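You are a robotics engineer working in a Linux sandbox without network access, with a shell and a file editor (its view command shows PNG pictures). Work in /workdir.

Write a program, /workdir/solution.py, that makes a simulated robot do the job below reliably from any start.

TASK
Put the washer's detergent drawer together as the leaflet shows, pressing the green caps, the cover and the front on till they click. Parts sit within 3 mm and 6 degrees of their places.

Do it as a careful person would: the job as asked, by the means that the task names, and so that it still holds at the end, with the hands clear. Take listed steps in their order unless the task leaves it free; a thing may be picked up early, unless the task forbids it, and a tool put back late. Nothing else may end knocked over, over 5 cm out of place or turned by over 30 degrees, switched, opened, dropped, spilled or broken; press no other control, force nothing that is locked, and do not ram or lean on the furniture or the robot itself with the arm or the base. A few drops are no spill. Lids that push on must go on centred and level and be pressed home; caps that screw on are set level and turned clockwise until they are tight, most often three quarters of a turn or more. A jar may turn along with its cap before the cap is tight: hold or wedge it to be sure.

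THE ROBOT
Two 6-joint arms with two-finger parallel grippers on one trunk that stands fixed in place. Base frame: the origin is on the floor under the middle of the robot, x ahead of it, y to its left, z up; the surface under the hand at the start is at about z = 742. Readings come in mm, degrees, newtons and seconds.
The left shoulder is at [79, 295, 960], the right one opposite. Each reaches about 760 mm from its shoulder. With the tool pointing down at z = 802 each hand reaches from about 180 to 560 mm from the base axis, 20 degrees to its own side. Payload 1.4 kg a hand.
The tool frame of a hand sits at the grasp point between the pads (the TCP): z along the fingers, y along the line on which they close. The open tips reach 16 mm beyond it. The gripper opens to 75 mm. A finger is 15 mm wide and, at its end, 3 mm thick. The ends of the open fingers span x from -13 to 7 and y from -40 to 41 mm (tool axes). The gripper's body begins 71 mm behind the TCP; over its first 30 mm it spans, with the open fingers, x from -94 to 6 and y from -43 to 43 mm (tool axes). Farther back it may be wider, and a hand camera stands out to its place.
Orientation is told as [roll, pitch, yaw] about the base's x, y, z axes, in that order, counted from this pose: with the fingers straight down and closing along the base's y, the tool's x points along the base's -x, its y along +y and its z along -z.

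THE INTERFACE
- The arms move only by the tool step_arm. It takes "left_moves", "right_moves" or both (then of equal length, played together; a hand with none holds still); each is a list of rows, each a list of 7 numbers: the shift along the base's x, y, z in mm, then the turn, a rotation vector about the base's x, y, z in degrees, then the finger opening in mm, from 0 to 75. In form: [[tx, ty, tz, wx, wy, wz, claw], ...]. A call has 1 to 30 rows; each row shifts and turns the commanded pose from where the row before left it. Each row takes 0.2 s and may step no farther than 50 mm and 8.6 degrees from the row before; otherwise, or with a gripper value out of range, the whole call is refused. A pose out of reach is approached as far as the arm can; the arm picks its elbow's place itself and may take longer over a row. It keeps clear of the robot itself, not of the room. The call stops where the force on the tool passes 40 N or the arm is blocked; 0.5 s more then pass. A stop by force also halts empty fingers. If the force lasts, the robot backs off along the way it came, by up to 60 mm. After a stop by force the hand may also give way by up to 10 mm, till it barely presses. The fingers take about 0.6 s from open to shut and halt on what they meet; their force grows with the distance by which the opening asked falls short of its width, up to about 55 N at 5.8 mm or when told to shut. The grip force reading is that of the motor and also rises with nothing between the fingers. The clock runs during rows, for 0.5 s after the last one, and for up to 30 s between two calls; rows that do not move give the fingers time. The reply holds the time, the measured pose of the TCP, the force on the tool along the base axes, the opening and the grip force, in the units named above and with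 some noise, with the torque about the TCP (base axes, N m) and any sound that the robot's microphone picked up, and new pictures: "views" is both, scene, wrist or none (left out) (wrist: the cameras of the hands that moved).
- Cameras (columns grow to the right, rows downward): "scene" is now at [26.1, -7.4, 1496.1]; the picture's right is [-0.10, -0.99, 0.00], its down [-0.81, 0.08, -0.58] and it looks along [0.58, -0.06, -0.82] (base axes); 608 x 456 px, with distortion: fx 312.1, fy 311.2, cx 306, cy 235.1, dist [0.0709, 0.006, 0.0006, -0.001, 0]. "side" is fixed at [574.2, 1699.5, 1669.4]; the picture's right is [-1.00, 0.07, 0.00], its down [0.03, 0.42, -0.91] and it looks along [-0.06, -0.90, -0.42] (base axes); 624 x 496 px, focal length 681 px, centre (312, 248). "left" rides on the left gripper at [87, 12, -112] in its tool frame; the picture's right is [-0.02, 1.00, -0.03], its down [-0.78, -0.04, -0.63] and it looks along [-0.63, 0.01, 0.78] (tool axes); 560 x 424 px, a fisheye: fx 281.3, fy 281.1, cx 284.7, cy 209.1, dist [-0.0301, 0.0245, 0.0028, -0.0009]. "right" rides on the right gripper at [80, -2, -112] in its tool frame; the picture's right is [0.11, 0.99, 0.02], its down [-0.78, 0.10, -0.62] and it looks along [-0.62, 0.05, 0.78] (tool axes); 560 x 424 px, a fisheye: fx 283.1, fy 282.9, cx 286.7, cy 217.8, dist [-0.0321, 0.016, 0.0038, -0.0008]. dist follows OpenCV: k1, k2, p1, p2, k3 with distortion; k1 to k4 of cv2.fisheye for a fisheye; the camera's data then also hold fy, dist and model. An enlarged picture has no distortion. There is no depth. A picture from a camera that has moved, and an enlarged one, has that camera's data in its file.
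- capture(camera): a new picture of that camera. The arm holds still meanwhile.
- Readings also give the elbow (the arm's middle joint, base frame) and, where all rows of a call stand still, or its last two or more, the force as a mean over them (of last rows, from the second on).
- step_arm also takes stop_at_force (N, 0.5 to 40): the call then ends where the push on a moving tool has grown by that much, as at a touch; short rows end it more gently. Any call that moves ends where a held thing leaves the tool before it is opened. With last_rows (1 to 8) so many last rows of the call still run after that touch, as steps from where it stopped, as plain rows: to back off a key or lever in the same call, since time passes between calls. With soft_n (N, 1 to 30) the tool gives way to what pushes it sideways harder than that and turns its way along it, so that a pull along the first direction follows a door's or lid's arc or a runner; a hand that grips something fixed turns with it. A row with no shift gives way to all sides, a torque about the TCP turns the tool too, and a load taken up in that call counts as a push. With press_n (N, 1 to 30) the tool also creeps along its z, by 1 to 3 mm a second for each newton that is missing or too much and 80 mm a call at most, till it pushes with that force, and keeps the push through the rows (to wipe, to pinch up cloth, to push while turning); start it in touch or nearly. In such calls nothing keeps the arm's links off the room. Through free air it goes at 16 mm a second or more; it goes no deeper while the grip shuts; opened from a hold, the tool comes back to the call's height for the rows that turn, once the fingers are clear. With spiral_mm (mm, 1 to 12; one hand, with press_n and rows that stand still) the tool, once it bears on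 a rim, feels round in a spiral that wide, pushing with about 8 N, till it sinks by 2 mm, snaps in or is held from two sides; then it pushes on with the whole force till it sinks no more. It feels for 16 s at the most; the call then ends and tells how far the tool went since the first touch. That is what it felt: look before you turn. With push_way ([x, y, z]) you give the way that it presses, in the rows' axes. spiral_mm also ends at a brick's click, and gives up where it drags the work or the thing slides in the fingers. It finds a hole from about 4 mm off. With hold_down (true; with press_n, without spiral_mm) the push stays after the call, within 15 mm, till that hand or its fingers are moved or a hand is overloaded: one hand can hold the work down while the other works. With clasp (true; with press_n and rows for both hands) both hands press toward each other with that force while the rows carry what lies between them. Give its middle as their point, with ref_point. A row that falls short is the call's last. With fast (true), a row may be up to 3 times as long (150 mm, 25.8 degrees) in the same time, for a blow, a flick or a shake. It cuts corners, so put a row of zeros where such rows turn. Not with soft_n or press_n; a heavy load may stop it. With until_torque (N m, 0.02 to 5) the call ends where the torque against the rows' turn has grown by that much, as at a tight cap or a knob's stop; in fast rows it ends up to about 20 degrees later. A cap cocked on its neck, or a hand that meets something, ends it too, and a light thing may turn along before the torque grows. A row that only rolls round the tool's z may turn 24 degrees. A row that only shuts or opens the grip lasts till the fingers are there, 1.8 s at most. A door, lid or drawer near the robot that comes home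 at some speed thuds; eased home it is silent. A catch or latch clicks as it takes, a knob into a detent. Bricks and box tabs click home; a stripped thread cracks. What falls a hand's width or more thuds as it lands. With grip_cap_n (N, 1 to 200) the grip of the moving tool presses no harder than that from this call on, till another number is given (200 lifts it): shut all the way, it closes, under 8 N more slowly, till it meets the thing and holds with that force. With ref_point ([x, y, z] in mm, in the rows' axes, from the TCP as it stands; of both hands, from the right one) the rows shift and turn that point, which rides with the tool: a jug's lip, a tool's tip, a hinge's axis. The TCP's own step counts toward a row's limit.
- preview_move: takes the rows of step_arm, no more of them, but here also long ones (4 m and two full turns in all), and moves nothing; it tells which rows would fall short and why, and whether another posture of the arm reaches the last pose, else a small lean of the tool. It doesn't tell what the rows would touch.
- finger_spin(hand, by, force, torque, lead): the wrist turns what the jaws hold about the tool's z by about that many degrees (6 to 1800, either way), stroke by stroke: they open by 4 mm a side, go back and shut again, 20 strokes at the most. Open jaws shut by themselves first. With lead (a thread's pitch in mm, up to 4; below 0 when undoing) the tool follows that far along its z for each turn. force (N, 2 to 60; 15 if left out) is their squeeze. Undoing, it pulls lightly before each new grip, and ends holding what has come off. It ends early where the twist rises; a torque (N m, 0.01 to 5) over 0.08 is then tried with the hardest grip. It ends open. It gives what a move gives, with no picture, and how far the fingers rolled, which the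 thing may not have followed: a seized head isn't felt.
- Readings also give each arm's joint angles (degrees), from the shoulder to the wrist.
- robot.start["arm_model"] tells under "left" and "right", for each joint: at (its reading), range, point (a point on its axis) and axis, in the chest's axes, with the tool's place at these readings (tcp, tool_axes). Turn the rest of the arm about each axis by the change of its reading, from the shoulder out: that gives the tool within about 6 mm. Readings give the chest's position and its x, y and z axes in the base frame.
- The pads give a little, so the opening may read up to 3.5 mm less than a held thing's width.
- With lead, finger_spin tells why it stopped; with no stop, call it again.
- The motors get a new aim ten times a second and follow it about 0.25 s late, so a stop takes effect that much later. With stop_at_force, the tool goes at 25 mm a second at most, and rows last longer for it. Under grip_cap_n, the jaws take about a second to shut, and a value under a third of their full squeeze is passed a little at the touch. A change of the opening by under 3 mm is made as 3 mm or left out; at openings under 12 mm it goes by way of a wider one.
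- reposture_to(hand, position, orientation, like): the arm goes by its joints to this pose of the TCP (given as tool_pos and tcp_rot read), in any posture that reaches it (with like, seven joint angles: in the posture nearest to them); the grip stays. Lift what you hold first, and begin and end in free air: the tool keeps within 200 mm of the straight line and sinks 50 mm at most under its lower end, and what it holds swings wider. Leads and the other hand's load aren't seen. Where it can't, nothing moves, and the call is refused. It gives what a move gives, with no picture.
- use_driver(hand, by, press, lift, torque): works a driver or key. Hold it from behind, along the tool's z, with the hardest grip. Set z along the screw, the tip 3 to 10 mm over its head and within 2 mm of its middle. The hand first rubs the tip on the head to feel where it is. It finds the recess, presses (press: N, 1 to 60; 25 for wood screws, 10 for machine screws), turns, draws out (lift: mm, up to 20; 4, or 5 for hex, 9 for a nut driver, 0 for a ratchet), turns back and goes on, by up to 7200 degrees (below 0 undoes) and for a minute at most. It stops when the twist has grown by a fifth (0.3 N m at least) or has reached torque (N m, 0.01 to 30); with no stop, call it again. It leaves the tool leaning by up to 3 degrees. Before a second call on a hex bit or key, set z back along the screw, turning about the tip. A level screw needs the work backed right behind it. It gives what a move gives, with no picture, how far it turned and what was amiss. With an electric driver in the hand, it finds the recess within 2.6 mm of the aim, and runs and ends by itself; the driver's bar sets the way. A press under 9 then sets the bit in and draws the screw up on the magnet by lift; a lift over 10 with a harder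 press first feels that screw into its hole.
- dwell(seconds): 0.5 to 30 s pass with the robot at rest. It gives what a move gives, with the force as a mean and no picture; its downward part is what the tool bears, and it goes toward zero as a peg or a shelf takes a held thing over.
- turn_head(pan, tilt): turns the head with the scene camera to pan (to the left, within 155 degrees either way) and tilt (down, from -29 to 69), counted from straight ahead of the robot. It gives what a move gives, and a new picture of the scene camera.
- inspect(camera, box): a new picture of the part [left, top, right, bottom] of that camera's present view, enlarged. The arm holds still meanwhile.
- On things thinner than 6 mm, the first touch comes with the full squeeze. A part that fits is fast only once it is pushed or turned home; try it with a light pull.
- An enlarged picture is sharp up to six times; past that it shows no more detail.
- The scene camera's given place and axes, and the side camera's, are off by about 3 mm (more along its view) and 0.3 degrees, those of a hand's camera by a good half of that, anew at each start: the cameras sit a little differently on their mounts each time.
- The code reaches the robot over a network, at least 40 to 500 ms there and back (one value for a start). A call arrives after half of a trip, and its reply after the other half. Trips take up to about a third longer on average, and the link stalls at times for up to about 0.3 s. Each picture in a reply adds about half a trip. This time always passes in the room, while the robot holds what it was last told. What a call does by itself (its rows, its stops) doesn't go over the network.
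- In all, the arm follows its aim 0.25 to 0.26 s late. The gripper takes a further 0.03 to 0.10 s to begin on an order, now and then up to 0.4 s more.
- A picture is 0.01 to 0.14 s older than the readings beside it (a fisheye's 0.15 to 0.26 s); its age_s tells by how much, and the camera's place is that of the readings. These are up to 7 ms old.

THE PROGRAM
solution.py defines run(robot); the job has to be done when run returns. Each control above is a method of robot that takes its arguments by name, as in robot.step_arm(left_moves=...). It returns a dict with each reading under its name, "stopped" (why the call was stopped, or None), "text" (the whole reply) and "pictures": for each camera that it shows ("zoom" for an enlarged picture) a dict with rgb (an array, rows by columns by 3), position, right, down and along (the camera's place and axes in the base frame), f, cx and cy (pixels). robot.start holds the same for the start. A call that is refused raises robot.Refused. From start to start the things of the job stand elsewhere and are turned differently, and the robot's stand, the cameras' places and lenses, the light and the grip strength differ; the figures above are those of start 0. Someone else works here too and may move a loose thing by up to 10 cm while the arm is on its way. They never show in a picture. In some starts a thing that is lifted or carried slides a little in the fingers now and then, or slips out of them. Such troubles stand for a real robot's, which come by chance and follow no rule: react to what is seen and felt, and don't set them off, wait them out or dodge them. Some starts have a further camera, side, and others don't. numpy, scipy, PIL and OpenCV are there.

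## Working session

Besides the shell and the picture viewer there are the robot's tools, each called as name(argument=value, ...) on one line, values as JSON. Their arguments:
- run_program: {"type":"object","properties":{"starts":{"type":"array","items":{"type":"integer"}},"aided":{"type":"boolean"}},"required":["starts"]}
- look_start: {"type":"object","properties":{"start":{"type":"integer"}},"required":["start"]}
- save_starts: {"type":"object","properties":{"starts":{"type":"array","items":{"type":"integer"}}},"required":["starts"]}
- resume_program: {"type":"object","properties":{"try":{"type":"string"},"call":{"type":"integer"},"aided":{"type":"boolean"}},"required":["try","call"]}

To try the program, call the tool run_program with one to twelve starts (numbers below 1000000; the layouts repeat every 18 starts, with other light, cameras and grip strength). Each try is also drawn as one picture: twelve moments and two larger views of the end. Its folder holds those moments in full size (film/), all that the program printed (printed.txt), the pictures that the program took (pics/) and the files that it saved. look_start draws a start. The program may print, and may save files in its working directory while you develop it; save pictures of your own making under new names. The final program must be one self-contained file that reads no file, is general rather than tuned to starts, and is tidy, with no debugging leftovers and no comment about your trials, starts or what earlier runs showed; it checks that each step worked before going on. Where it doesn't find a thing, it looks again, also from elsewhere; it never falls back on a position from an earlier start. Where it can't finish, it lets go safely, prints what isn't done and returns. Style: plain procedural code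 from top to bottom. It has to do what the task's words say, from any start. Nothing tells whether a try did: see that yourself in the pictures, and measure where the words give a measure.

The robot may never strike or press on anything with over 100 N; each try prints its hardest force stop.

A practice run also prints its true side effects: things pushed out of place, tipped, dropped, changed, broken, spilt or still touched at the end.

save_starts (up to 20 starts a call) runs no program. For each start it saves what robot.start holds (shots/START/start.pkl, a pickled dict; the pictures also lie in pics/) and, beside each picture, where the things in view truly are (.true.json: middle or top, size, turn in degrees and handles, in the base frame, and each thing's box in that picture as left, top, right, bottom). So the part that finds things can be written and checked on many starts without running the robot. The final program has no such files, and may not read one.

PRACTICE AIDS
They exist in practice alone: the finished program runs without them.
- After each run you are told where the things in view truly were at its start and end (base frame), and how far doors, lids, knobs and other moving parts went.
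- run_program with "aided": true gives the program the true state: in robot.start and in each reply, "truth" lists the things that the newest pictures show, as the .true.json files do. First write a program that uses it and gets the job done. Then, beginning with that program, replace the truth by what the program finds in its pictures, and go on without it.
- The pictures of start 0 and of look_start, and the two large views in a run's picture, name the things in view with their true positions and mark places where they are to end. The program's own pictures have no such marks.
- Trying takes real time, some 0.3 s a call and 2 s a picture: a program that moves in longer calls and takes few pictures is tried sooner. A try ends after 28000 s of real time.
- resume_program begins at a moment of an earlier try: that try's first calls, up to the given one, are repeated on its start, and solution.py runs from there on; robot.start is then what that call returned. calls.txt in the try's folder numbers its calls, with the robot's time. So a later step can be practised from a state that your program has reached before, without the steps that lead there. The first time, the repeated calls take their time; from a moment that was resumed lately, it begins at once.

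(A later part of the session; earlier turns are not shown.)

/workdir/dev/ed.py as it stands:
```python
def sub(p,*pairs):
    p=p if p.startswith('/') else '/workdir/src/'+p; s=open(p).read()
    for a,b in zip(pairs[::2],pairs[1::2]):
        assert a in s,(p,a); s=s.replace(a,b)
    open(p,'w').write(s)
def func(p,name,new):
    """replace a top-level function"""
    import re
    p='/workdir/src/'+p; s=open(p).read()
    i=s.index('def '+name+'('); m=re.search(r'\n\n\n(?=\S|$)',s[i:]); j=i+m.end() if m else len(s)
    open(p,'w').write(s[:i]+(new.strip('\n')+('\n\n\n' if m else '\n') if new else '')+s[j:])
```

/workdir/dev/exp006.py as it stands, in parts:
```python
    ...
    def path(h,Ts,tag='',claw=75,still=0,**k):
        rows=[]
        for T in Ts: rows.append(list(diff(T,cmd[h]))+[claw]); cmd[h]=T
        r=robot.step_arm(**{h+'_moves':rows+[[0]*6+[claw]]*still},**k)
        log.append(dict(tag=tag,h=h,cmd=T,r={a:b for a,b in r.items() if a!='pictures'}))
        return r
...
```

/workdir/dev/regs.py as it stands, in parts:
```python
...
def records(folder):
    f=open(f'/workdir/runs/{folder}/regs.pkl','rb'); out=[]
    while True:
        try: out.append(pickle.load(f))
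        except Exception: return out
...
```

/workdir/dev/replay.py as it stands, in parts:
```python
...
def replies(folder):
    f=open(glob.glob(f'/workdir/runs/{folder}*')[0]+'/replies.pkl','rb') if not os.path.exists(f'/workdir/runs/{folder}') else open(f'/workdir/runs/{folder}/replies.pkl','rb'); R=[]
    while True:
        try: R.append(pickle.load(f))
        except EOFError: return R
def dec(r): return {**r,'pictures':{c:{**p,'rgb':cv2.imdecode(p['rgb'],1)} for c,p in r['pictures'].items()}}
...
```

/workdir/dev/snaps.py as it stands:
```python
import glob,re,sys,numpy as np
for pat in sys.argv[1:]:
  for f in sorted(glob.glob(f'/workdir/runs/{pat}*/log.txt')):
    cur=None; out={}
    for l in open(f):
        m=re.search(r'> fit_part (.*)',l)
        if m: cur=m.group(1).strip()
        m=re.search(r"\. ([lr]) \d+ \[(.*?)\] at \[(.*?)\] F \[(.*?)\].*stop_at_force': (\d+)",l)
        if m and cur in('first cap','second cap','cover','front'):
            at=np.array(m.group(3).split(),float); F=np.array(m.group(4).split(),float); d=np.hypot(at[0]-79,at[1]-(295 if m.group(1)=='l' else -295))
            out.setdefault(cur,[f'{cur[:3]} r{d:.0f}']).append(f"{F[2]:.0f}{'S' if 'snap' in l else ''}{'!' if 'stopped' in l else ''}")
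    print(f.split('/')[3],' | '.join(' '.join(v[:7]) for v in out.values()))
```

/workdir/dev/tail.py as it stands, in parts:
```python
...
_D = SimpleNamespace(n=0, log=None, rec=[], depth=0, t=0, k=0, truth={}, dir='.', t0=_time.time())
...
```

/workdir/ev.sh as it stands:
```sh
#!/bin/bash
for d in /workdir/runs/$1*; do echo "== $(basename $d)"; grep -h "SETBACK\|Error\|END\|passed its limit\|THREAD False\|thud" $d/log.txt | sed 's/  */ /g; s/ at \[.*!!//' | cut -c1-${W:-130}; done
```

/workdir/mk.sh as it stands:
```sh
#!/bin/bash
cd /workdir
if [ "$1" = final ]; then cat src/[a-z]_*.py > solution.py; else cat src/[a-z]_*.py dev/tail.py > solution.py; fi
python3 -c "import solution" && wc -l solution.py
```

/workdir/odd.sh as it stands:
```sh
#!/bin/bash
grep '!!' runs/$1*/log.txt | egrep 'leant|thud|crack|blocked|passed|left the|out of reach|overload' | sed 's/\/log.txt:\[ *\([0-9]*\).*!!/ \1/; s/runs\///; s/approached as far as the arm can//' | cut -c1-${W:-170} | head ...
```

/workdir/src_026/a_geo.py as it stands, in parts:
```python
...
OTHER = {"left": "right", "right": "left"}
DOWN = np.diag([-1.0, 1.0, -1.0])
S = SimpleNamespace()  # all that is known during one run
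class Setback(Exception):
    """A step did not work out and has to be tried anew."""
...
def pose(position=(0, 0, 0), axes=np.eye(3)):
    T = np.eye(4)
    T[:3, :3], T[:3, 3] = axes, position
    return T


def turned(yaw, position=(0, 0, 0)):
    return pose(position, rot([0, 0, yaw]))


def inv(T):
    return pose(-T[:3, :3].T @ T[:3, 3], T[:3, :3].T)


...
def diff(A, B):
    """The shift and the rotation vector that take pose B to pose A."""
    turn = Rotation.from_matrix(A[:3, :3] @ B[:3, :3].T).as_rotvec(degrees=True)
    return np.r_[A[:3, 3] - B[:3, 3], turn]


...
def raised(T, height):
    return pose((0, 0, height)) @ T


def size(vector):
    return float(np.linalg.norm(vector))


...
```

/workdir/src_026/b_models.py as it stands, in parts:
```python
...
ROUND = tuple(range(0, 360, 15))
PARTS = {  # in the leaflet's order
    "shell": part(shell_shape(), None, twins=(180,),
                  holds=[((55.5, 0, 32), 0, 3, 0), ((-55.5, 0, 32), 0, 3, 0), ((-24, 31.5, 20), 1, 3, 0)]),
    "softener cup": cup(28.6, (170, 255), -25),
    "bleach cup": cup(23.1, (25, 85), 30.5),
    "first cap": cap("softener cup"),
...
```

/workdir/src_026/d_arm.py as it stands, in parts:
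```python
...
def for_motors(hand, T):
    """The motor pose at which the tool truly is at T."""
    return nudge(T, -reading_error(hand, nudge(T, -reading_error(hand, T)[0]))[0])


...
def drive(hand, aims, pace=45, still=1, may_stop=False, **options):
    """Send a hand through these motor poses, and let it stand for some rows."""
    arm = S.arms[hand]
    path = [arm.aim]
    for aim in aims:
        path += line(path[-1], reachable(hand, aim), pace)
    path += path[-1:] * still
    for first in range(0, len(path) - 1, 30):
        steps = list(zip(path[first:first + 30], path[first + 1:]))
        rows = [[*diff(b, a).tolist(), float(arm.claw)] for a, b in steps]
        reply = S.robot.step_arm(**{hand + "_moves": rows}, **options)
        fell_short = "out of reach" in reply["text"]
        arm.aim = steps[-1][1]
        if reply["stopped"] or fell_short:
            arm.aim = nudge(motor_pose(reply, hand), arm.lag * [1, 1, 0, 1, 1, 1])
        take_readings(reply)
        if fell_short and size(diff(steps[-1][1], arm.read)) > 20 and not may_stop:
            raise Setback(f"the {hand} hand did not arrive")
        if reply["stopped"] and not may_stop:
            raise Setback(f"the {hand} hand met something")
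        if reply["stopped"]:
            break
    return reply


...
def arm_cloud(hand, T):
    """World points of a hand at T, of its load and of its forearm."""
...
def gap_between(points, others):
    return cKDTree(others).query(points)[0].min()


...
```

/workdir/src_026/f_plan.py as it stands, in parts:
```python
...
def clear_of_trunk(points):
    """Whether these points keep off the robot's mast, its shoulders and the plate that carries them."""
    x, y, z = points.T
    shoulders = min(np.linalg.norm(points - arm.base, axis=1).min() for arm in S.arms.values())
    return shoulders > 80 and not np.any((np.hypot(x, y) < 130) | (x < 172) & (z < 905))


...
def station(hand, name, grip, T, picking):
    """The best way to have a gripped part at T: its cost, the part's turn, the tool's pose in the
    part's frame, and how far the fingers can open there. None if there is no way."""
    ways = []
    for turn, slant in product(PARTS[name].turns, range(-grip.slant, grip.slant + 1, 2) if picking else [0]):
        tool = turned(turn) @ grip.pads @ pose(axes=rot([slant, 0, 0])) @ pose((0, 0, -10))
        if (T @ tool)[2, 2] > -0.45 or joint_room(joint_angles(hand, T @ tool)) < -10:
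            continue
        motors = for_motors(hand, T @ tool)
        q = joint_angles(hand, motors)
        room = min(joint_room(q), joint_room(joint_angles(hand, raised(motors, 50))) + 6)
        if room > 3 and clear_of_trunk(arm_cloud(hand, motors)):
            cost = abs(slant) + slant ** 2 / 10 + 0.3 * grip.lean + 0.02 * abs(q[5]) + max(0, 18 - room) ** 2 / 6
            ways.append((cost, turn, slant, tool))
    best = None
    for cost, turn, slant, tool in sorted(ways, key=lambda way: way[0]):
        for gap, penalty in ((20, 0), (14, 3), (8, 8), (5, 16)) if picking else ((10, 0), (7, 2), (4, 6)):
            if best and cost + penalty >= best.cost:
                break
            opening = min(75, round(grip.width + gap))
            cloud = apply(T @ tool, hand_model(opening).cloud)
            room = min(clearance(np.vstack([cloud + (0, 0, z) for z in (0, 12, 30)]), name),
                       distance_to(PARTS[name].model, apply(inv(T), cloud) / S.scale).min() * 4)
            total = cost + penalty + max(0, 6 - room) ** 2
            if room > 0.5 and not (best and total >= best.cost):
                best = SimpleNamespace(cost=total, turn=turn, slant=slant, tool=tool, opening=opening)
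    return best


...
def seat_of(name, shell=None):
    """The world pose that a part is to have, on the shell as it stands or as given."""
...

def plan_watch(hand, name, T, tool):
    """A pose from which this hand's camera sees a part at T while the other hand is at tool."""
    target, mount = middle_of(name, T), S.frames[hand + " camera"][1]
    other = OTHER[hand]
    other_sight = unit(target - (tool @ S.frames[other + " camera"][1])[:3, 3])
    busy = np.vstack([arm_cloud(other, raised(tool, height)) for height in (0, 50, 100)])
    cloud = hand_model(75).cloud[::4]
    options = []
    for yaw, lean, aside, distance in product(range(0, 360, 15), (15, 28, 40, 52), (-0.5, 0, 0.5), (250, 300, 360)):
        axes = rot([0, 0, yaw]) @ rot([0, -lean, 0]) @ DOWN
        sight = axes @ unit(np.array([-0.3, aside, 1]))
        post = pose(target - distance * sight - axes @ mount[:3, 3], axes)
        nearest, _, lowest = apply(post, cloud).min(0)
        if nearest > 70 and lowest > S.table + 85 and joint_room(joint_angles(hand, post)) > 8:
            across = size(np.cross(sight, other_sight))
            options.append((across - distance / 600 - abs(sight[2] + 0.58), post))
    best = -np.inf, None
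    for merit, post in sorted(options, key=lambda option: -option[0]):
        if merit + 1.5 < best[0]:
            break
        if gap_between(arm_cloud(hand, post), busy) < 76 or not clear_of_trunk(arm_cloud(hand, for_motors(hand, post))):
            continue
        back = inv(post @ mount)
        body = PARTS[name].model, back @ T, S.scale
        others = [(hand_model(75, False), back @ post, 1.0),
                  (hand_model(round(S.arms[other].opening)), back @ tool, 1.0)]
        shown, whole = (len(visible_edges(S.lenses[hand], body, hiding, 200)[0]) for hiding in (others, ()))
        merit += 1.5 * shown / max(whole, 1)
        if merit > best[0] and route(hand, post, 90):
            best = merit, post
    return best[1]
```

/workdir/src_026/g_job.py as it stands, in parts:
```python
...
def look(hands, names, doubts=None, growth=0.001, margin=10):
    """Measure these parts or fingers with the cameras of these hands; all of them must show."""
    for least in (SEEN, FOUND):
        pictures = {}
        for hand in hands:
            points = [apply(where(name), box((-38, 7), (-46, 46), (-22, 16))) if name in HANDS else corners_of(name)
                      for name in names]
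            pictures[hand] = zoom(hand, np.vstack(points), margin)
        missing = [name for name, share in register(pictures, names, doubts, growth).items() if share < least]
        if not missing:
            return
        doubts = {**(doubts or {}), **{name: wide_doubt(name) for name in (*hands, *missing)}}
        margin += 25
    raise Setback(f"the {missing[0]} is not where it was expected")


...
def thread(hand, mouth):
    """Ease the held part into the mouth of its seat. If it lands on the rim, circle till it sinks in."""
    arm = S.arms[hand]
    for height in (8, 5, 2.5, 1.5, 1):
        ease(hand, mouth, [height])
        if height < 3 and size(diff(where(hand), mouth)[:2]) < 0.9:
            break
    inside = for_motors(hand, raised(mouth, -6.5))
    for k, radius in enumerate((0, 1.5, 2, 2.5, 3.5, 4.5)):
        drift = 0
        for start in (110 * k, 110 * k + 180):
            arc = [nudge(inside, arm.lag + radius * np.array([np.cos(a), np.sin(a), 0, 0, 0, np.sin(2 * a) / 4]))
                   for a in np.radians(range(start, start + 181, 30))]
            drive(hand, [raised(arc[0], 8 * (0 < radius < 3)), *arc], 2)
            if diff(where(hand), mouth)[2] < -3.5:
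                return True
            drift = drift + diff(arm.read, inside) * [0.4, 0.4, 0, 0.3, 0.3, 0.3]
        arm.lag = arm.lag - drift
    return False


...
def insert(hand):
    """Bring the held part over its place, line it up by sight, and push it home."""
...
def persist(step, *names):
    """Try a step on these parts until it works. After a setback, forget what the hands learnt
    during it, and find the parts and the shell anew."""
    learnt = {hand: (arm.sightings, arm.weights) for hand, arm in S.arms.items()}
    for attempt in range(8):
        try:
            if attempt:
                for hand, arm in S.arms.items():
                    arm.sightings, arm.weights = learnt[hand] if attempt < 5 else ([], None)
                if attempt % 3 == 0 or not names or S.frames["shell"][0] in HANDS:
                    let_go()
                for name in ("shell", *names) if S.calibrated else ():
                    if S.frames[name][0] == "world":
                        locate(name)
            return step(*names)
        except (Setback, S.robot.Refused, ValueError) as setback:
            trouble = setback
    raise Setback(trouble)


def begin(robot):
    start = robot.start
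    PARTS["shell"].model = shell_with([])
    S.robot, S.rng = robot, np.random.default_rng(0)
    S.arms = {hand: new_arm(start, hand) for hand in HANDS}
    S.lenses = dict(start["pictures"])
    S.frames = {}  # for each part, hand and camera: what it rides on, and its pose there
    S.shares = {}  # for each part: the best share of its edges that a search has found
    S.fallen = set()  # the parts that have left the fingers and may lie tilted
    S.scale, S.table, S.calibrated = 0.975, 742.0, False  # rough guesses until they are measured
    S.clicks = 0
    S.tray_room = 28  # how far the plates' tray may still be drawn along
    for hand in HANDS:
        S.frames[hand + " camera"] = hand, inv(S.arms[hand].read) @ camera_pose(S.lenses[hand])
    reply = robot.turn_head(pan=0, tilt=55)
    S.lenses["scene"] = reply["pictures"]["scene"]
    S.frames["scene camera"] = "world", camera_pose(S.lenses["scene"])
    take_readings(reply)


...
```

```bash
cd /workdir && python3 - <<'E'
import sys; sys.path.insert(0,'dev')
from ed import *
sub('f_plan.py','''    busy = np.vstack([arm_cloud(other, raised(tool, height)) for height in (0, 50, 100)])
''','''    busy = np.vstack([arm_cloud(other, raised(for_motors(other, tool), height)) for height in (0, 30, 60, 100)])
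''','''        if gap_between(arm_cloud(hand, post), busy) < 76 or not clear_of_trunk(arm_cloud(hand, for_motors(hand, post))):
            continue
''','''        watcher = arm_cloud(hand, for_motors(hand, post))
        if gap_between(watcher, busy) < S.berth or not clear_of_trunk(watcher):
            continue
''')
sub('d_arm.py','''        if fell_short and size(diff(steps[-1][1], arm.read)) > 20 and not may_stop:
''','''        if "other arm" in reply["text"] and not may_stop:
            S.berth = min(S.berth + 12, 112)
            raise Setback("the arms came too near each other")
        if fell_short and size(diff(steps[-1][1], arm.read)) > 20 and not may_stop:
''')
sub('g_job.py','''        arm.lag = arm.lag - drift
''','''        arm.lag = np.clip(arm.lag - drift, -12, 12)
''','''    S.clicks = 0
''','''    S.clicks = 0
    S.berth = 80  # how far the watching arm keeps from the working one
''')
E
./mk.sh; grep -h "other arm" runs/02*/log.txt | grep -v "out of reach\|stopped" | head -3
cat > dev/t_watch.py <<'E'
from regs import *
import glob,io,inspect
from multiprocessing import Pool
X._D.log=io.StringIO()
src=open('/workdir/src/f_plan.py').read(); src=src[src.index('def plan_watch'):].replace('return best[1]','return best'); exec(src.replace('def plan_watch','def pw_new'),vars(X))
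src=open('/workdir/src_026/f_plan.py').read(); src=src[src.index('def plan_watch'):].replace('return best[1]','return best'); exec(src.replace('def plan_watch','def pw_old'),vars(X))
def one(f):
    R=replies(f); lenses=dec(R[0][2])['pictures']; seen=set(); out=[]
    for i,cams,a,st in records(f):
        held=[(h,arm.holds) for h,arm in st['arms'].items() if arm.holds]
        if len(cams)<2 or not held or held[0][1] in seen: continue
        h,n=held[0]; seen.add(n); vars(S).update(copy.deepcopy(st)); S.lenses=lenses
        o=S.arms[OTHER[h]]; side=np.sign(o.base[1]); o.read=o.aim=turned(60*side,o.base+(90,220*side,-10))@pose(axes=DOWN); S.frames[OTHER[h]]='world',o.read
        seat=seat_of(n)@turned(S.arms[h].put.turn); args=(OTHER[h],n,raised(seat,PARTS[n].entry*S.scale),seat@inv(S.frames[n][1]))
        r=[X.pw_old(*args)[0]]
        for b in (80,92,112): S.berth=b; r.append(X.pw_new(*args)[0])
        out.append(r)
    return out
with Pool(4) as p: A=np.array(sum(p.map(one,[d.split('/')[-1] for d in sorted(glob.glob('/workdir/runs/026_*'))]),[]))
np.set_printoptions(precision=2)
print(len(A),'none',np.isinf(A).sum(0)); A[np.isinf(A)]=np.nan
print(np.nanpercentile(A,[0,5,25,50],axis=0))
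E
cd dev && time python3 t_watch.py
```

```text
1685 solution.py
96 none [ 0  3 11 41]
[[0.55 0.49 0.47 0.47]
 [0.70 0.55 0.53 0.52]
 [1.05 0.95 0.92 0.92]
 [1.24 1.20 1.13 1.13]]
real	2m44.327s
user	5m22.391s
sys	0m0.596s
```

```bash
cd /workdir && python3 - <<'E'
import sys; sys.path.insert(0,'dev')
from ed import *
sub('f_plan.py','''        if gap_between(watcher, busy) < S.berth or not clear_of_trunk(watcher):
''','''        gap = busy.query(watcher, distance_upper_bound=S.berth + 15)[0].min()
        if gap < S.berth or not clear_of_trunk(watcher):
''','''        merit += 1.5 * shown / max(whole, 1)
''','''        merit += 1.5 * shown / max(whole, 1) - max(0, S.berth + 15 - gap) / 60
''','''    busy = np.vstack([arm_cloud(other, raised(for_motors(other, tool), height)) for height in (0, 30, 60, 100)])
''','''    busy = cKDTree(np.vstack([arm_cloud(other, raised(for_motors(other, tool), z)) for z in (0, 30, 60, 100)]))
''')
func('d_arm.py','gap_between','')
sub('d_arm.py','S.berth = min(S.berth + 12, 112)','S.berth += 6')
sub('g_job.py','''    S.berth = 80  # how far the watching arm keeps from the working one
''','','''    learnt = {hand''','''    S.berth = 71  # how far the watching arm keeps from the working one; it grows if they come too near
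    learnt = {hand''')
E
./mk.sh; python3 dev/unused.py
sed -i 's/for b in (80,92,112)/for b in (71,83)/; s/^X._D.log=io.StringIO()/X._D.log=io.StringIO(); X.gap_between=lambda p,o: cKDTree(o).query(p)[0].min()/' dev/t_watch.py; cd dev && time python3 t_watch.py
```

```text
1682 solution.py
unused run
attrs never read set()
96 none [0 1 6]
[[0.55 0.51 0.26]
 [0.70 0.61 0.52]
 [1.05 1.01 0.92]
 [1.24 1.20 1.12]]
real	1m37.877s
user	3m11.305s
sys	0m0.815s
```

```bash
cd /workdir && grep -c "plan_watch None" runs/01[7-9]*/log.txt runs/02*/log.txt | grep -v ":0"; for f in $(grep -l "plan_watch None" runs/019*/log.txt runs/02[02456]*/log.txt); do awk '/plan_watch None/{p=1; print FILENAME, prev} /> insert/{prev=$0} p&&/THREAD|SETBACK/{print substr($0,1,60); p=0}' $f; done | sed 's/  */ /g' | head -40
```

```text
(no output)
```

```bash
cd /workdir && python3 - <<'E'
import sys; sys.path.insert(0,'dev')
from ed import *
sub('f_plan.py','''    for yaw, lean, aside, distance in product(range(0, 360, 15), (15, 28, 40, 52), (-0.5, 0, 0.5), (250, 300, 360)):
''','''    for yaw, lean, aside, distance in product(ROUND, (15, 28, 40, 52), (-0.5, 0, 0.5), (250, 275, 300, 330, 360, 420)):
''')
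E
./mk.sh; cd dev; cat >> t_watch.py <<'E'
print(np.sort(A[:,1]-A[:,0])[:8])
E
time python3 t_watch.py
```

```text
1682 solution.py
96 none [0 0 0]
[[0.55 0.58 0.44]
 [0.70 0.78 0.58]
 [1.05 1.04 1.01]
 [1.24 1.21 1.15]]
[-0.24 -0.17 -0.16 -0.16 -0.16 -0.16 -0.15 -0.15]
real	2m23.060s
user	4m40.973s
sys	0m0.533s
```

```bash
cd /workdir && cp -r src src_027 && ./mk.sh && awk 'length>120 {print FILENAME": "FNR": "length}' src/*.py
```

```text
1682 solution.py
```

run_program(starts=[92,100,103,104,105,106,107,108,110,113])

```text
start 92: the program ran to its end; ended at 704 s after 358 calls; force stops 0; side effects: none; picture: runs/027_start92/film.png
truly, at the start (base frame, mm): detergent drawer shell middle [548.0, 109.0, 773.0], turned 92.0 degrees; softener cup middle [511.0, 271.0, 775.0], turned 155.0 degrees; bleach cup middle [487.0, 357.0, 775.0], turned -140.0 degrees; liquid gate middle [467.0, -189.0, 783.0], turned 91.0 degrees; powder sieve middle [439.0, 246.0, 782.0], turned -169.0 degrees; siphon cap middle [405.0, 376.0, 780.0], turned 52.0 degrees; siphon cap middle [430.0, 338.0, 780.0], turned 59.0 degrees; cup cover middle [394.0, -208.0, 766.0], turned 97.0 degrees; drawer front middle [496.0, -188.0, 785.0], turned -84.0 degrees; grey cup tray middle [474.0, 307.0, 758.0], turned -86.0 degrees; grey panel tray middle [450.0, -189.0, 757.0], turned -89.0 degrees
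truly, at the end (base frame, mm): detergent drawer shell middle [341.0, 26.0, 773.0], turned -135.0 degrees; softener cup middle [400.0, 1.0, 775.0], turned -135.0 degrees; bleach cup middle [362.0, -37.0, 775.0], turned -135.0 degrees; liquid gate middle [321.0, 47.0, 783.0], turned 44.0 degrees; powder sieve middle [301.0, 67.0, 782.0], turned 152.0 degrees; siphon cap middle [369.0, -44.0, 787.0], turned -2.0 degrees; siphon cap middle [407.0, -6.0, 787.0], turned 6.0 degrees; cup cover middle [383.0, -16.0, 803.0], turned -135.0 degrees; drawer front middle [275.0, 93.0, 782.0], turned -135.0 degrees; carousel arm middle [346.0, 611.0, 586.0], turned -92.0 degrees; grey cup tray middle [474.0, 307.0, 758.0], turned -86.0 degrees; carousel arm middle [379.0, 610.0, 586.0], turned -92.0 degrees; green t-shirt middle [544.0, 634.0, 784.0], its own corners (two of the hem, then the upper outer ends) [[464.0, 640.0, 752.0], [540.0, 656.0, 751.0], [559.0, 535.0, 750.0], [486.0, 707.0, 752.0]], the middle of its top edge [636.0, 579.0, 751.0], 17% lying open; carousel arm middle [411.0, 609.0, 586.0], turned -92.0 degrees
calls 358 cpu 157s wall 1202s

start 100: the program ran to its end; ended at 864 s after 383 calls; force stops 0; side effects: none; picture: runs/027_start100/film.png
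truly, at the start (base frame, mm): detergent drawer shell middle [562.0, 140.0, 773.0], turned -96.0 degrees; softener cup middle [561.0, 347.0, 775.0], turned 37.0 degrees; bleach cup middle [518.0, 413.0, 775.0], turned 75.0 degrees; liquid gate middle [558.0, -79.0, 783.0], turned 105.0 degrees; powder sieve middle [485.0, 299.0, 782.0], turned -21.0 degrees; siphon cap middle [426.0, 407.0, 780.0], turned -86.0 degrees; siphon cap middle [482.0, 356.0, 780.0], turned 105.0 degrees; cup cover middle [500.0, -116.0, 765.0], turned 97.0 degrees; drawer front middle [605.0, -67.0, 785.0], turned -75.0 degrees; grey cup tray middle [512.0, 367.0, 757.0], turned -73.0 degrees; green t-shirt middle [535.0, 670.0, 783.0], its own corners (two of the hem, then the upper outer ends) [[455.0, 671.0, 751.0], [530.0, 692.0, 749.0], [556.0, 572.0, 749.0], [473.0, 740.0, 751.0]], the middle of its top edge [630.0, 621.0, 749.0], 17% lying open; carousel arm middle [343.0, 642.0, 586.0], turned -88.0 degrees; grey panel tray middle [540.0, -84.0, 756.0], turned -75.0 degrees; carousel arm middle [378.0, 643.0, 586.0], turned -88.0 degrees
truly, at the end (base frame, mm): detergent drawer shell middle [331.0, 73.0, 773.0], turned -135.0 degrees; softener cup middle [392.0, 48.0, 775.0], turned -135.0 degrees; bleach cup middle [352.0, 9.0, 775.0], turned -135.0 degrees; liquid gate middle [310.0, 94.0, 783.0], turned -135.0 degrees; powder sieve middle [289.0, 116.0, 782.0], turned -62.0 degrees; siphon cap middle [360.0, 2.0, 787.0], turned -137.0 degrees; siphon cap middle [399.0, 41.0, 787.0], turned 53.0 degrees; cup cover middle [374.0, 30.0, 804.0], turned -135.0 degrees; drawer front middle [263.0, 141.0, 782.0], turned -135.0 degrees; carousel arm middle [343.0, 642.0,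 586.0], turned -88.0 degrees; grey cup tray middle [512.0, 367.0, 757.0], turned -73.0 degrees; carousel arm middle [378.0, 643.0, 586.0], turned -88.0 degrees; green t-shirt middle [535.0, 670.0, 783.0], its own corners (two of the hem, then the upper outer ends) [[455.0, 671.0, 751.0], [530.0, 692.0, 749.0], [556.0, 572.0, 749.0], [473.0, 740.0, 751.0]], the middle of its top edge [630.0, 621.0, 749.0], 17% lying open
calls 383 cpu 198s wall 1487s

start 103: the program ran to its end; ended at 689 s after 349 calls; force stops 0; side effects: none; picture: runs/027_start103/film.png
truly, at the start (base frame, mm): detergent drawer shell middle [529.0, 139.0, 773.0], turned 56.0 degrees; softener cup middle [509.0, 319.0, 775.0], turned -84.0 degrees; bleach cup middle [448.0, 398.0, 775.0], turned -116.0 degrees; liquid gate middle [560.0, -125.0, 783.0], turned 99.0 degrees; powder sieve middle [434.0, 277.0, 782.0], turned -97.0 degrees; siphon cap middle [371.0, 364.0, 780.0], turned -130.0 degrees; siphon cap middle [384.0, 340.0, 780.0], turned 127.0 degrees; cup cover middle [494.0, -117.0, 766.0], turned -74.0 degrees; drawer front middle [588.0, -127.0, 785.0], turned 98.0 degrees; grey cup tray middle [448.0, 347.0, 757.0], turned -67.0 degrees; grey panel tray middle [542.0, -128.0, 756.0], turned -81.0 degrees; green t-shirt middle [481.0, 678.0, 784.0], its own corners (two of the hem, then the upper outer ends) [[401.0, 675.0, 752.0], [475.0, 700.0, 750.0], [509.0, 582.0, 749.0], [415.0, 744.0, 751.0]], the middle of its top edge [579.0, 635.0, 750.0], 17% lying open; detergent drawer leaflet middle [760.0, 161.0, 877.0], turned -83.0 degrees
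truly, at the end (base frame, mm): detergent drawer shell middle [341.0, 30.0, 773.0], turned -136.0 degrees; softener cup middle [401.0, 4.0, 775.0], turned -136.0 degrees; bleach cup middle [361.0, -34.0, 775.0], turned -136.0 degrees; liquid gate middle [321.0, 51.0, 783.0], turned -136.0 degrees; powder sieve middle [300.0, 73.0, 782.0], turned -141.0 degrees; siphon cap middle [407.0, -3.0, 787.0], turned -150.0 degrees; siphon cap middle [368.0, -41.0, 787.0], turned 42.0 degrees; cup cover middle [383.0, -13.0, 803.0], turned -136.0 degrees; drawer front middle [275.0, 98.0, 782.0], turned -135.0 degrees; grey cup tray middle [448.0, 347.0, 757.0], turned -67.0 degrees; green t-shirt middle [481.0, 678.0, 784.0], its own corners (two of the hem, then the upper outer ends) [[401.0, 675.0, 752.0], [475.0, 700.0, 750.0], [509.0, 582.0, 749.0], [415.0, 744.0, 751.0]], the middle of its top edge [579.0, 635.0, 750.0], 17% lying open
calls 349 cpu 153s wall 1135s

start 104: the program ran to its end; ended at 718 s after 355 calls; force stops 0; side effects: none; picture: runs/027_start104/film.png
truly, at the start (base frame, mm): detergent drawer shell middle [528.0, 170.0, 760.0], turned -97.0 degrees; softener cup middle [488.0, 321.0, 762.0], turned -172.0 degrees; bleach cup middle [512.0, 400.0, 762.0], turned 91.0 degrees; liquid gate middle [490.0, -195.0, 770.0], turned 85.0 degrees; powder sieve middle [420.0, 315.0, 769.0], turned 148.0 degrees; siphon cap middle [401.0, 413.0, 767.0], turned 165.0 degrees; siphon cap middle [412.0, 379.0, 767.0], turned -34.0 degrees; cup cover middle [423.0, -181.0, 753.0], turned 91.0 degrees; drawer front middle [554.0, -178.0, 772.0], turned -90.0 degrees; grey cup tray middle [467.0, 353.0, 744.0], turned -87.0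 degrees; grey panel tray middle [487.0, -177.0, 743.0], turned -90.0 degrees
truly, at the end (base frame, mm): detergent drawer shell middle [329.0, 45.0, 760.0], turned 45.0 degrees; softener cup middle [268.0, 71.0, 762.0], turned 44.0 degrees; bleach cup middle [307.0, 109.0, 762.0], turned 45.0 degrees; liquid gate middle [349.0, 23.0, 770.0], turned 45.0 degrees; powder sieve middle [371.0, 2.0, 769.0], turned 96.0 degrees; siphon cap middle [300.0, 117.0, 774.0], turned 109.0 degrees; siphon cap middle [261.0, 78.0, 774.0], turned -86.0 degrees; cup cover middle [286.0, 88.0, 791.0], turned 45.0 degrees; drawer front middle [396.0, -24.0, 769.0], turned 44.0 degrees; grey cup tray middle [467.0, 353.0, 744.0], turned -87.0 degrees; green t-shirt middle [513.0, 657.0, 771.0], its own corners (two of the hem, then the upper outer ends) [[433.0, 661.0, 739.0], [509.0, 679.0, 737.0], [532.0, 558.0, 736.0], [453.0, 729.0, 738.0]], the middle of its top edge [607.0, 605.0, 737.0], 17% lying open; carousel arm middle [344.0, 662.0, 573.0], turned -95.0 degrees
calls 355 cpu 162s wall 1154s

start 105: the program ran to its end; ended at 713 s after 369 calls; force stops 0; side effects: none; picture: runs/027_start105/film.png
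truly, at the start (base frame, mm): detergent drawer shell middle [535.0, -12.0, 766.0], turned 13.0 degrees; softener cup middle [511.0, 212.0, 768.0], turned 149.0 degrees; bleach cup middle [535.0, 287.0, 768.0], turned 138.0 degrees; liquid gate middle [517.0, -279.0, 776.0], turned 107.0 degrees; powder sieve middle [432.0, 197.0, 775.0], turned 85.0 degrees; siphon cap middle [449.0, 287.0, 772.0], turned 38.0 degrees; siphon cap middle [442.0, 238.0, 772.0], turned -100.0 degrees; cup cover middle [447.0, -282.0, 759.0], turned 78.0 degrees; drawer front middle [564.0, -281.0, 777.0], turned -92.0 degrees; grey panel tray middle [500.0, -278.0, 750.0], turned -92.0 degrees; green t-shirt middle [571.0, 543.0, 777.0], its own corners (two of the hem, then the upper outer ends) [[491.0, 554.0, 745.0], [568.0, 566.0, 743.0], [580.0, 444.0, 743.0], [517.0, 620.0, 745.0]], the middle of its top edge [659.0, 483.0, 744.0], 17% lying open
truly, at the end (base frame, mm): detergent drawer shell middle [320.0, 10.0, 766.0], turned 46.0 degrees; softener cup middle [262.0, 33.0, 768.0], turned 46.0 degrees; bleach cup middle [299.0, 71.0, 768.0], turned 46.0 degrees; liquid gate middle [341.0, -10.0, 776.0], turned -134.0 degrees; powder sieve middle [361.0, -30.0, 775.0], turned 86.0 degrees; siphon cap middle [255.0, 40.0, 779.0], turned -10.0 degrees; siphon cap middle [292.0, 78.0, 779.0], turned -146.0 degrees; cup cover middle [278.0, 50.0, 796.0], turned 46.0 degrees; drawer front middle [387.0, -55.0, 775.0], turned 46.0 degrees; green t-shirt middle [571.0, 543.0, 777.0], its own corners (two of the hem, then the upper outer ends) [[491.0, 554.0, 745.0], [568.0, 566.0, 743.0], [580.0, 444.0, 743.0], [517.0, 620.0, 745.0]], the middle of its top edge [659.0, 483.0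, 744.0], 17% lying open
calls 369 cpu 156s wall 1216s

start 106: the program ran to its end; ended at 820 s after 361 calls; force stops 0; side effects: none; picture: runs/027_start106/film.png
truly, at the start (base frame, mm): detergent drawer shell middle [500.0, -53.0, 756.0], turned 133.0 degrees; softener cup middle [542.0, 156.0, 758.0], turned 72.0 degrees; bleach cup middle [564.0, 243.0, 758.0], turned 40.0 degrees; liquid gate middle [522.0, -354.0, 766.0], turned 105.0 degrees; powder sieve middle [478.0, 172.0, 765.0], turned 109.0 degrees; siphon cap middle [486.0, 275.0, 762.0], turned 62.0 degrees; siphon cap middle [462.0, 237.0, 762.0], turned 41.0 degrees; cup cover middle [453.0, -348.0, 748.0], turned 108.0 degrees; drawer front middle [569.0, -341.0, 768.0], turned -75.0 degrees; grey panel tray middle [505.0, -358.0, 739.0], turned -75.0 degrees; green t-shirt middle [585.0, 506.0, 766.0], its own corners (two of the hem, then the upper outer ends) [[505.0, 516.0, 734.0], [582.0, 529.0, 733.0], [596.0, 406.0, 732.0], [531.0, 582.0, 734.0]], the middle of its top edge [674.0, 447.0, 733.0], 17% lying open; grey cup tray middle [528.0, 201.0, 740.0], turned -91.0 degrees
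truly, at the end (base frame, mm): detergent drawer shell middle [340.0, 5.0, 756.0], turned -136.0 degrees; softener cup middle [400.0, -21.0, 758.0], turned -136.0 degrees; bleach cup middle [360.0, -58.0, 758.0], turned -136.0 degrees; liquid gate middle [320.0, 27.0, 766.0], turned -136.0 degrees; powder sieve middle [299.0, 48.0, 765.0], turned 85.0 degrees; siphon cap middle [367.0, -65.0, 769.0], turned -70.0 degrees; siphon cap middle [407.0, -28.0, 769.0], turned 94.0 degrees; cup cover middle [382.0, -38.0, 786.0], turned -136.0 degrees; drawer front middle [274.0, 74.0, 765.0], turned -136.0 degrees; grey panel tray middle [505.0, -358.0, 739.0], turned -75.0 degrees
calls 361 cpu 163s wall 1293s

start 107: the program ran to its end; ended at 767 s after 369 calls; force stops 0; side effects: none; picture: runs/027_start107/film.png
truly, at the start (base frame, mm): detergent drawer shell middle [518.0, -124.0, 769.0], turned 176.0 degrees; softener cup middle [606.0, 71.0, 771.0], turned -114.0 degrees; bleach cup middle [620.0, 146.0, 771.0], turned 4.0 degrees; liquid gate middle [534.0, -339.0, 779.0], turned 77.0 degrees; powder sieve middle [542.0, 101.0, 778.0], turned -10.0 degrees; siphon cap middle [537.0, 182.0, 776.0], turned -122.0 degrees; siphon cap middle [556.0, 154.0, 776.0], turned -117.0 degrees; cup cover middle [472.0, -309.0, 762.0], turned 91.0 degrees; drawer front middle [582.0, -349.0, 781.0], turned 77.0 degrees; grey panel tray middle [516.0, -335.0, 752.0], turned -103.0 degrees; green t-shirt middle [651.0, 405.0, 780.0], its own corners (two of the hem, then the upper outer ends) [[572.0, 418.0, 748.0], [649.0, 428.0, 746.0], [659.0, 305.0, 746.0], [599.0, 483.0, 747.0]], the middle of its top edge [739.0, 343.0, 746.0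], 17% lying open
truly, at the end (base frame, mm): detergent drawer shell middle [374.0, -17.0, 769.0], turned -136.0 degrees; softener cup middle [433.0, -42.0, 771.0], turned -136.0 degrees; bleach cup middle [394.0, -80.0, 771.0], turned -136.0 degrees; liquid gate middle [353.0, 4.0, 779.0], turned 44.0 degrees; powder sieve middle [333.0, 26.0, 778.0], turned -139.0 degrees; siphon cap middle [440.0, -49.0, 783.0], turned 10.0 degrees; siphon cap middle [401.0, -87.0, 783.0], turned -142.0 degrees; cup cover middle [415.0, -59.0, 799.0], turned -136.0 degrees; drawer front middle [308.0, 51.0, 778.0], turned -136.0 degrees
calls 369 cpu 163s wall 1270s

start 108: the program ran to its end; ended at 1012 s after 433 calls; force stops 0; side effects: none; picture: runs/027_start108/film.png
truly, at the start (base frame, mm): detergent drawer shell middle [538.0, -44.0, 766.0], turned 30.0 degrees; softener cup middle [568.0, 172.0, 768.0], turned -103.0 degrees; bleach cup middle [562.0, 258.0, 768.0], turned 11.0 degrees; liquid gate middle [553.0, -319.0, 776.0], turned 126.0 degrees; powder sieve middle [496.0, 151.0, 775.0], turned 165.0 degrees; siphon cap middle [489.0, 261.0, 773.0], turned -180.0 degrees; siphon cap middle [474.0, 238.0, 773.0], turned 101.0 degrees; cup cover middle [503.0, -352.0, 759.0], turned 126.0 degrees; drawer front middle [597.0, -297.0, 778.0], turned -54.0 degrees; grey cup tray middle [542.0, 215.0, 751.0], turned -87.0 degrees; grey panel tray middle [558.0, -322.0, 750.0], turned -53.0 degrees
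truly, at the end (base frame, mm): detergent drawer shell middle [334.0, 4.0, 766.0], turned 44.0 degrees; softener cup middle [275.0, 31.0, 768.0], turned 43.0 degrees; bleach cup middle [314.0, 68.0, 768.0], turned 44.0 degrees; liquid gate middle [354.0, -17.0, 776.0], turned -136.0 degrees; powder sieve middle [374.0, -38.0, 775.0], turned 131.0 degrees; siphon cap middle [308.0, 75.0, 780.0], turned 136.0 degrees; siphon cap middle [268.0, 38.0, 780.0], turned 0.0 degrees; cup cover middle [293.0, 48.0, 797.0], turned 44.0 degrees; drawer front middle [399.0, -64.0, 775.0], turned 43.0 degrees
calls 433 cpu 183s wall 1534s

start 110: the program ran to its end; ended at 931 s after 382 calls; force stops 0; side effects: none; picture: runs/027_start110/film.png
truly, at the start (base frame, mm): detergent drawer shell middle [548.0, 110.0, 773.0], turned 92.0 degrees; softener cup middle [511.0, 271.0, 775.0], turned 155.0 degrees; bleach cup middle [487.0, 357.0, 775.0], turned -140.0 degrees; liquid gate middle [467.0, -189.0, 783.0], turned 91.0 degrees; powder sieve middle [439.0, 246.0, 782.0], turned -169.0 degrees; siphon cap middle [405.0, 376.0, 780.0], turned 52.0 degrees; siphon cap middle [429.0, 338.0, 780.0], turned 59.0 degrees; cup cover middle [394.0, -208.0, 766.0], turned 97.0 degrees; drawer front middle [496.0, -188.0, 785.0], turned -84.0 degrees; grey panel tray middle [450.0, -189.0, 757.0], turned -89.0 degrees; grey cup tray middle [474.0, 307.0, 758.0], turned -86.0 degrees; green t-shirt middle [544.0, 634.0, 784.0], its own corners (two of the hem, then the upper outer ends) [[464.0, 640.0, 752.0], [540.0, 656.0, 751.0], [559.0, 535.0, 750.0], [486.0, 707.0, 752.0]], the middle of its top edge [636.0, 579.0, 751.0], 17% lying open
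truly, at the end (base frame, mm): detergent drawer shell middle [336.0, 43.0, 773.0], turned -136.0 degrees; softener cup middle [394.0, 17.0, 775.0], turned -136.0 degrees; bleach cup middle [355.0, -20.0, 775.0], turned -137.0 degrees; liquid gate middle [316.0, 64.0, 783.0], turned 44.0 degrees; powder sieve middle [296.0, 86.0, 782.0], turned 156.0 degrees; siphon cap middle [362.0, -27.0, 787.0], turned -14.0 degrees; siphon cap middle [401.0, 10.0, 787.0], turned 13.0 degrees; cup cover middle [377.0, 1.0, 803.0], turned -136.0 degrees; drawer front middle [271.0, 111.0, 782.0], turned -136.0 degrees; grey cup tray middle [474.0, 307.0, 758.0], turned -86.0 degrees; green t-shirt middle [544.0, 634.0, 784.0], its own corners (two of the hem, then the upper outer ends) [[464.0, 640.0, 752.0], [540.0, 656.0, 751.0], [559.0, 535.0, 750.0], [486.0, 707.0, 752.0]], the middle of its top edge [636.0, 579.0, 751.0], 17% lying open
calls 382 cpu 168s wall 1408s

start 113: the program ran to its end; ended at 720 s after 365 calls; force stops 0; side effects: none; picture: runs/027_start113/film.png
truly, at the start (base frame, mm): detergent drawer shell middle [538.0, 49.0, 760.0], turned -180.0 degrees; softener cup middle [510.0, 285.0, 762.0], turned -169.0 degrees; bleach cup middle [491.0, 354.0, 762.0], turned -81.0 degrees; liquid gate middle [537.0, -191.0, 769.0], turned 81.0 degrees; powder sieve middle [451.0, 257.0, 768.0], turned -14.0 degrees; siphon cap middle [427.0, 337.0, 766.0], turned -82.0 degrees; siphon cap middle [429.0, 296.0, 766.0], turned -133.0 degrees; cup cover middle [446.0, -174.0, 752.0], turned 84.0 degrees; drawer front middle [568.0, -197.0, 771.0], turned -92.0 degrees; green t-shirt middle [549.0, 604.0, 771.0], its own corners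 (two of the hem, then the upper outer ends) [[469.0, 608.0, 739.0], [544.0, 626.0, 737.0], [567.0, 505.0, 737.0], [489.0, 676.0, 739.0]], the middle of its top edge [642.0, 551.0, 737.0], 17% lying open; grey panel tray middle [504.0, -195.0, 743.0], turned -92.0 degrees; carousel arm middle [390.0, 572.0, 571.0], turned -83.0 degrees; carousel arm middle [420.0, 576.0, 571.0], turned -83.0 degrees; grey cup tray middle [484.0, 312.0, 744.0], turned -76.0 degrees; carousel arm middle [450.0, 580.0, 571.0], turned -83.0 degrees; carousel arm middle [480.0, 584.0, 571.0], turned -83.0 degrees
truly, at the end (base frame, mm): detergent drawer shell middle [328.0, -2.0, 760.0], turned -135.0 degrees; softener cup middle [386.0, -26.0, 762.0], turned -135.0 degrees; bleach cup middle [348.0, -63.0, 762.0], turned -135.0 degrees; liquid gate middle [308.0, 18.0, 769.0], turned 45.0 degrees; powder sieve middle [288.0, 38.0, 768.0], turned -60.0 degrees; siphon cap middle [393.0, -32.0, 773.0], turned -52.0 degrees; siphon cap middle [355.0, -70.0, 773.0], turned 89.0 degrees; cup cover middle [369.0, -43.0, 789.0], turned -135.0 degrees; drawer front middle [262.0, 63.0, 768.0], turned -135.0 degrees; green t-shirt middle [549.0, 604.0, 771.0], its own corners (two of the hem, then the upper outer ends) [[469.0, 608.0, 739.0], [544.0, 626.0, 737.0], [567.0, 505.0, 737.0], [489.0, 676.0, 739.0]], the middle of its top edge [642.0, 551.0, 737.0], 17% lying open; grey cup tray middle [484.0, 312.0, 744.0], turned -76.0 degrees; carousel arm middle [390.0, 572.0, 571.0], turned -83.0 degrees
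calls 365 cpu 173s wall 1238s
```

```bash
cd /workdir && ./ev.sh 027 | grep -v END; python3 dev/snaps.py 027; ./odd.sh 027 | head -20
```

```text
== 027_start100
[356 798s] THREAD False 15 [-0.7 0.5 4.6 0.2] [-0.0 0.0 -0.5 0.1] [-0.0 0.0 -0.5 0.1] [ 1.3 1.4 1.1 -0.2] [ 0.7 0.1 -0.2 0.0] [ 0.
== 027_start103
== 027_start104
== 027_start105
[ 45 131s] SETBACK pick the shell is not where it was expected
== 027_start106
== 027_start107
[ 94 225s] SETBACK insert the softener cup is not in its place
== 027_start108
[ 51 176s] SETBACK drive the shell slipped out of the fingers
[100 290s] SETBACK fit_part the softener cup had to be set down for a new grip
[180 452s] SETBACK insert the bleach cup does not go home
== 027_start110
[ 99 297s] THREAD False 15 [ 0.2 -0.5 3.0 0.1] [ 1.8 -1.3 0.2 0.1] [ 1.8 -1.4 0.2 0.1] [-0.8 -0.5 -0.3 -0.1] [ 0.8 -1.1 -0.1 -0.1]
== 027_start113
== 027_start92
027_start100 fir r426 1! 18S | sec r422 1! 19S | cov r437 1S! | fro r472 -2! 12S
027_start103 fir r444 10 16S | sec r443 0! 17S | cov r417 3S! | fro r450 -1S!
027_start104 fir r284 -1S! | sec r289 1! 3S! | cov r439 2S! | fro r417 0S!
027_start105 fir r321 1! 1S! | sec r313 -1! 2S! | cov r405 0S! | fro r391 11S
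027_start106 fir r468 1! 2S! | sec r468 11 14S | cov r401 -0! 0S! | fro r423 -0S!
027_start107 fir r496 0! 16S | sec r498 1! 14S | cov r415 0! 2S! | fro r417 -0S!
027_start108 fir r331 2S! | sec r322 0S! | cov r409 1S! | fro r397 -0S!
027_start110 fir r443 -0! 16S | sec r444 1S! | cov r420 -0S! | fro r445 -0S!
027_start113 fir r457 0! 15S | sec r463 1! 17S | cov r388 0S! | fro r402 0S!
027_start92 fir r452 0! 16S | sec r456 1! 14S | cov r416 0! -1S! | fro r433 -1S!
027_start108 51 stopped in row 9 (right hand): the held thing left the tool; the commanded pose is now the measured one
```

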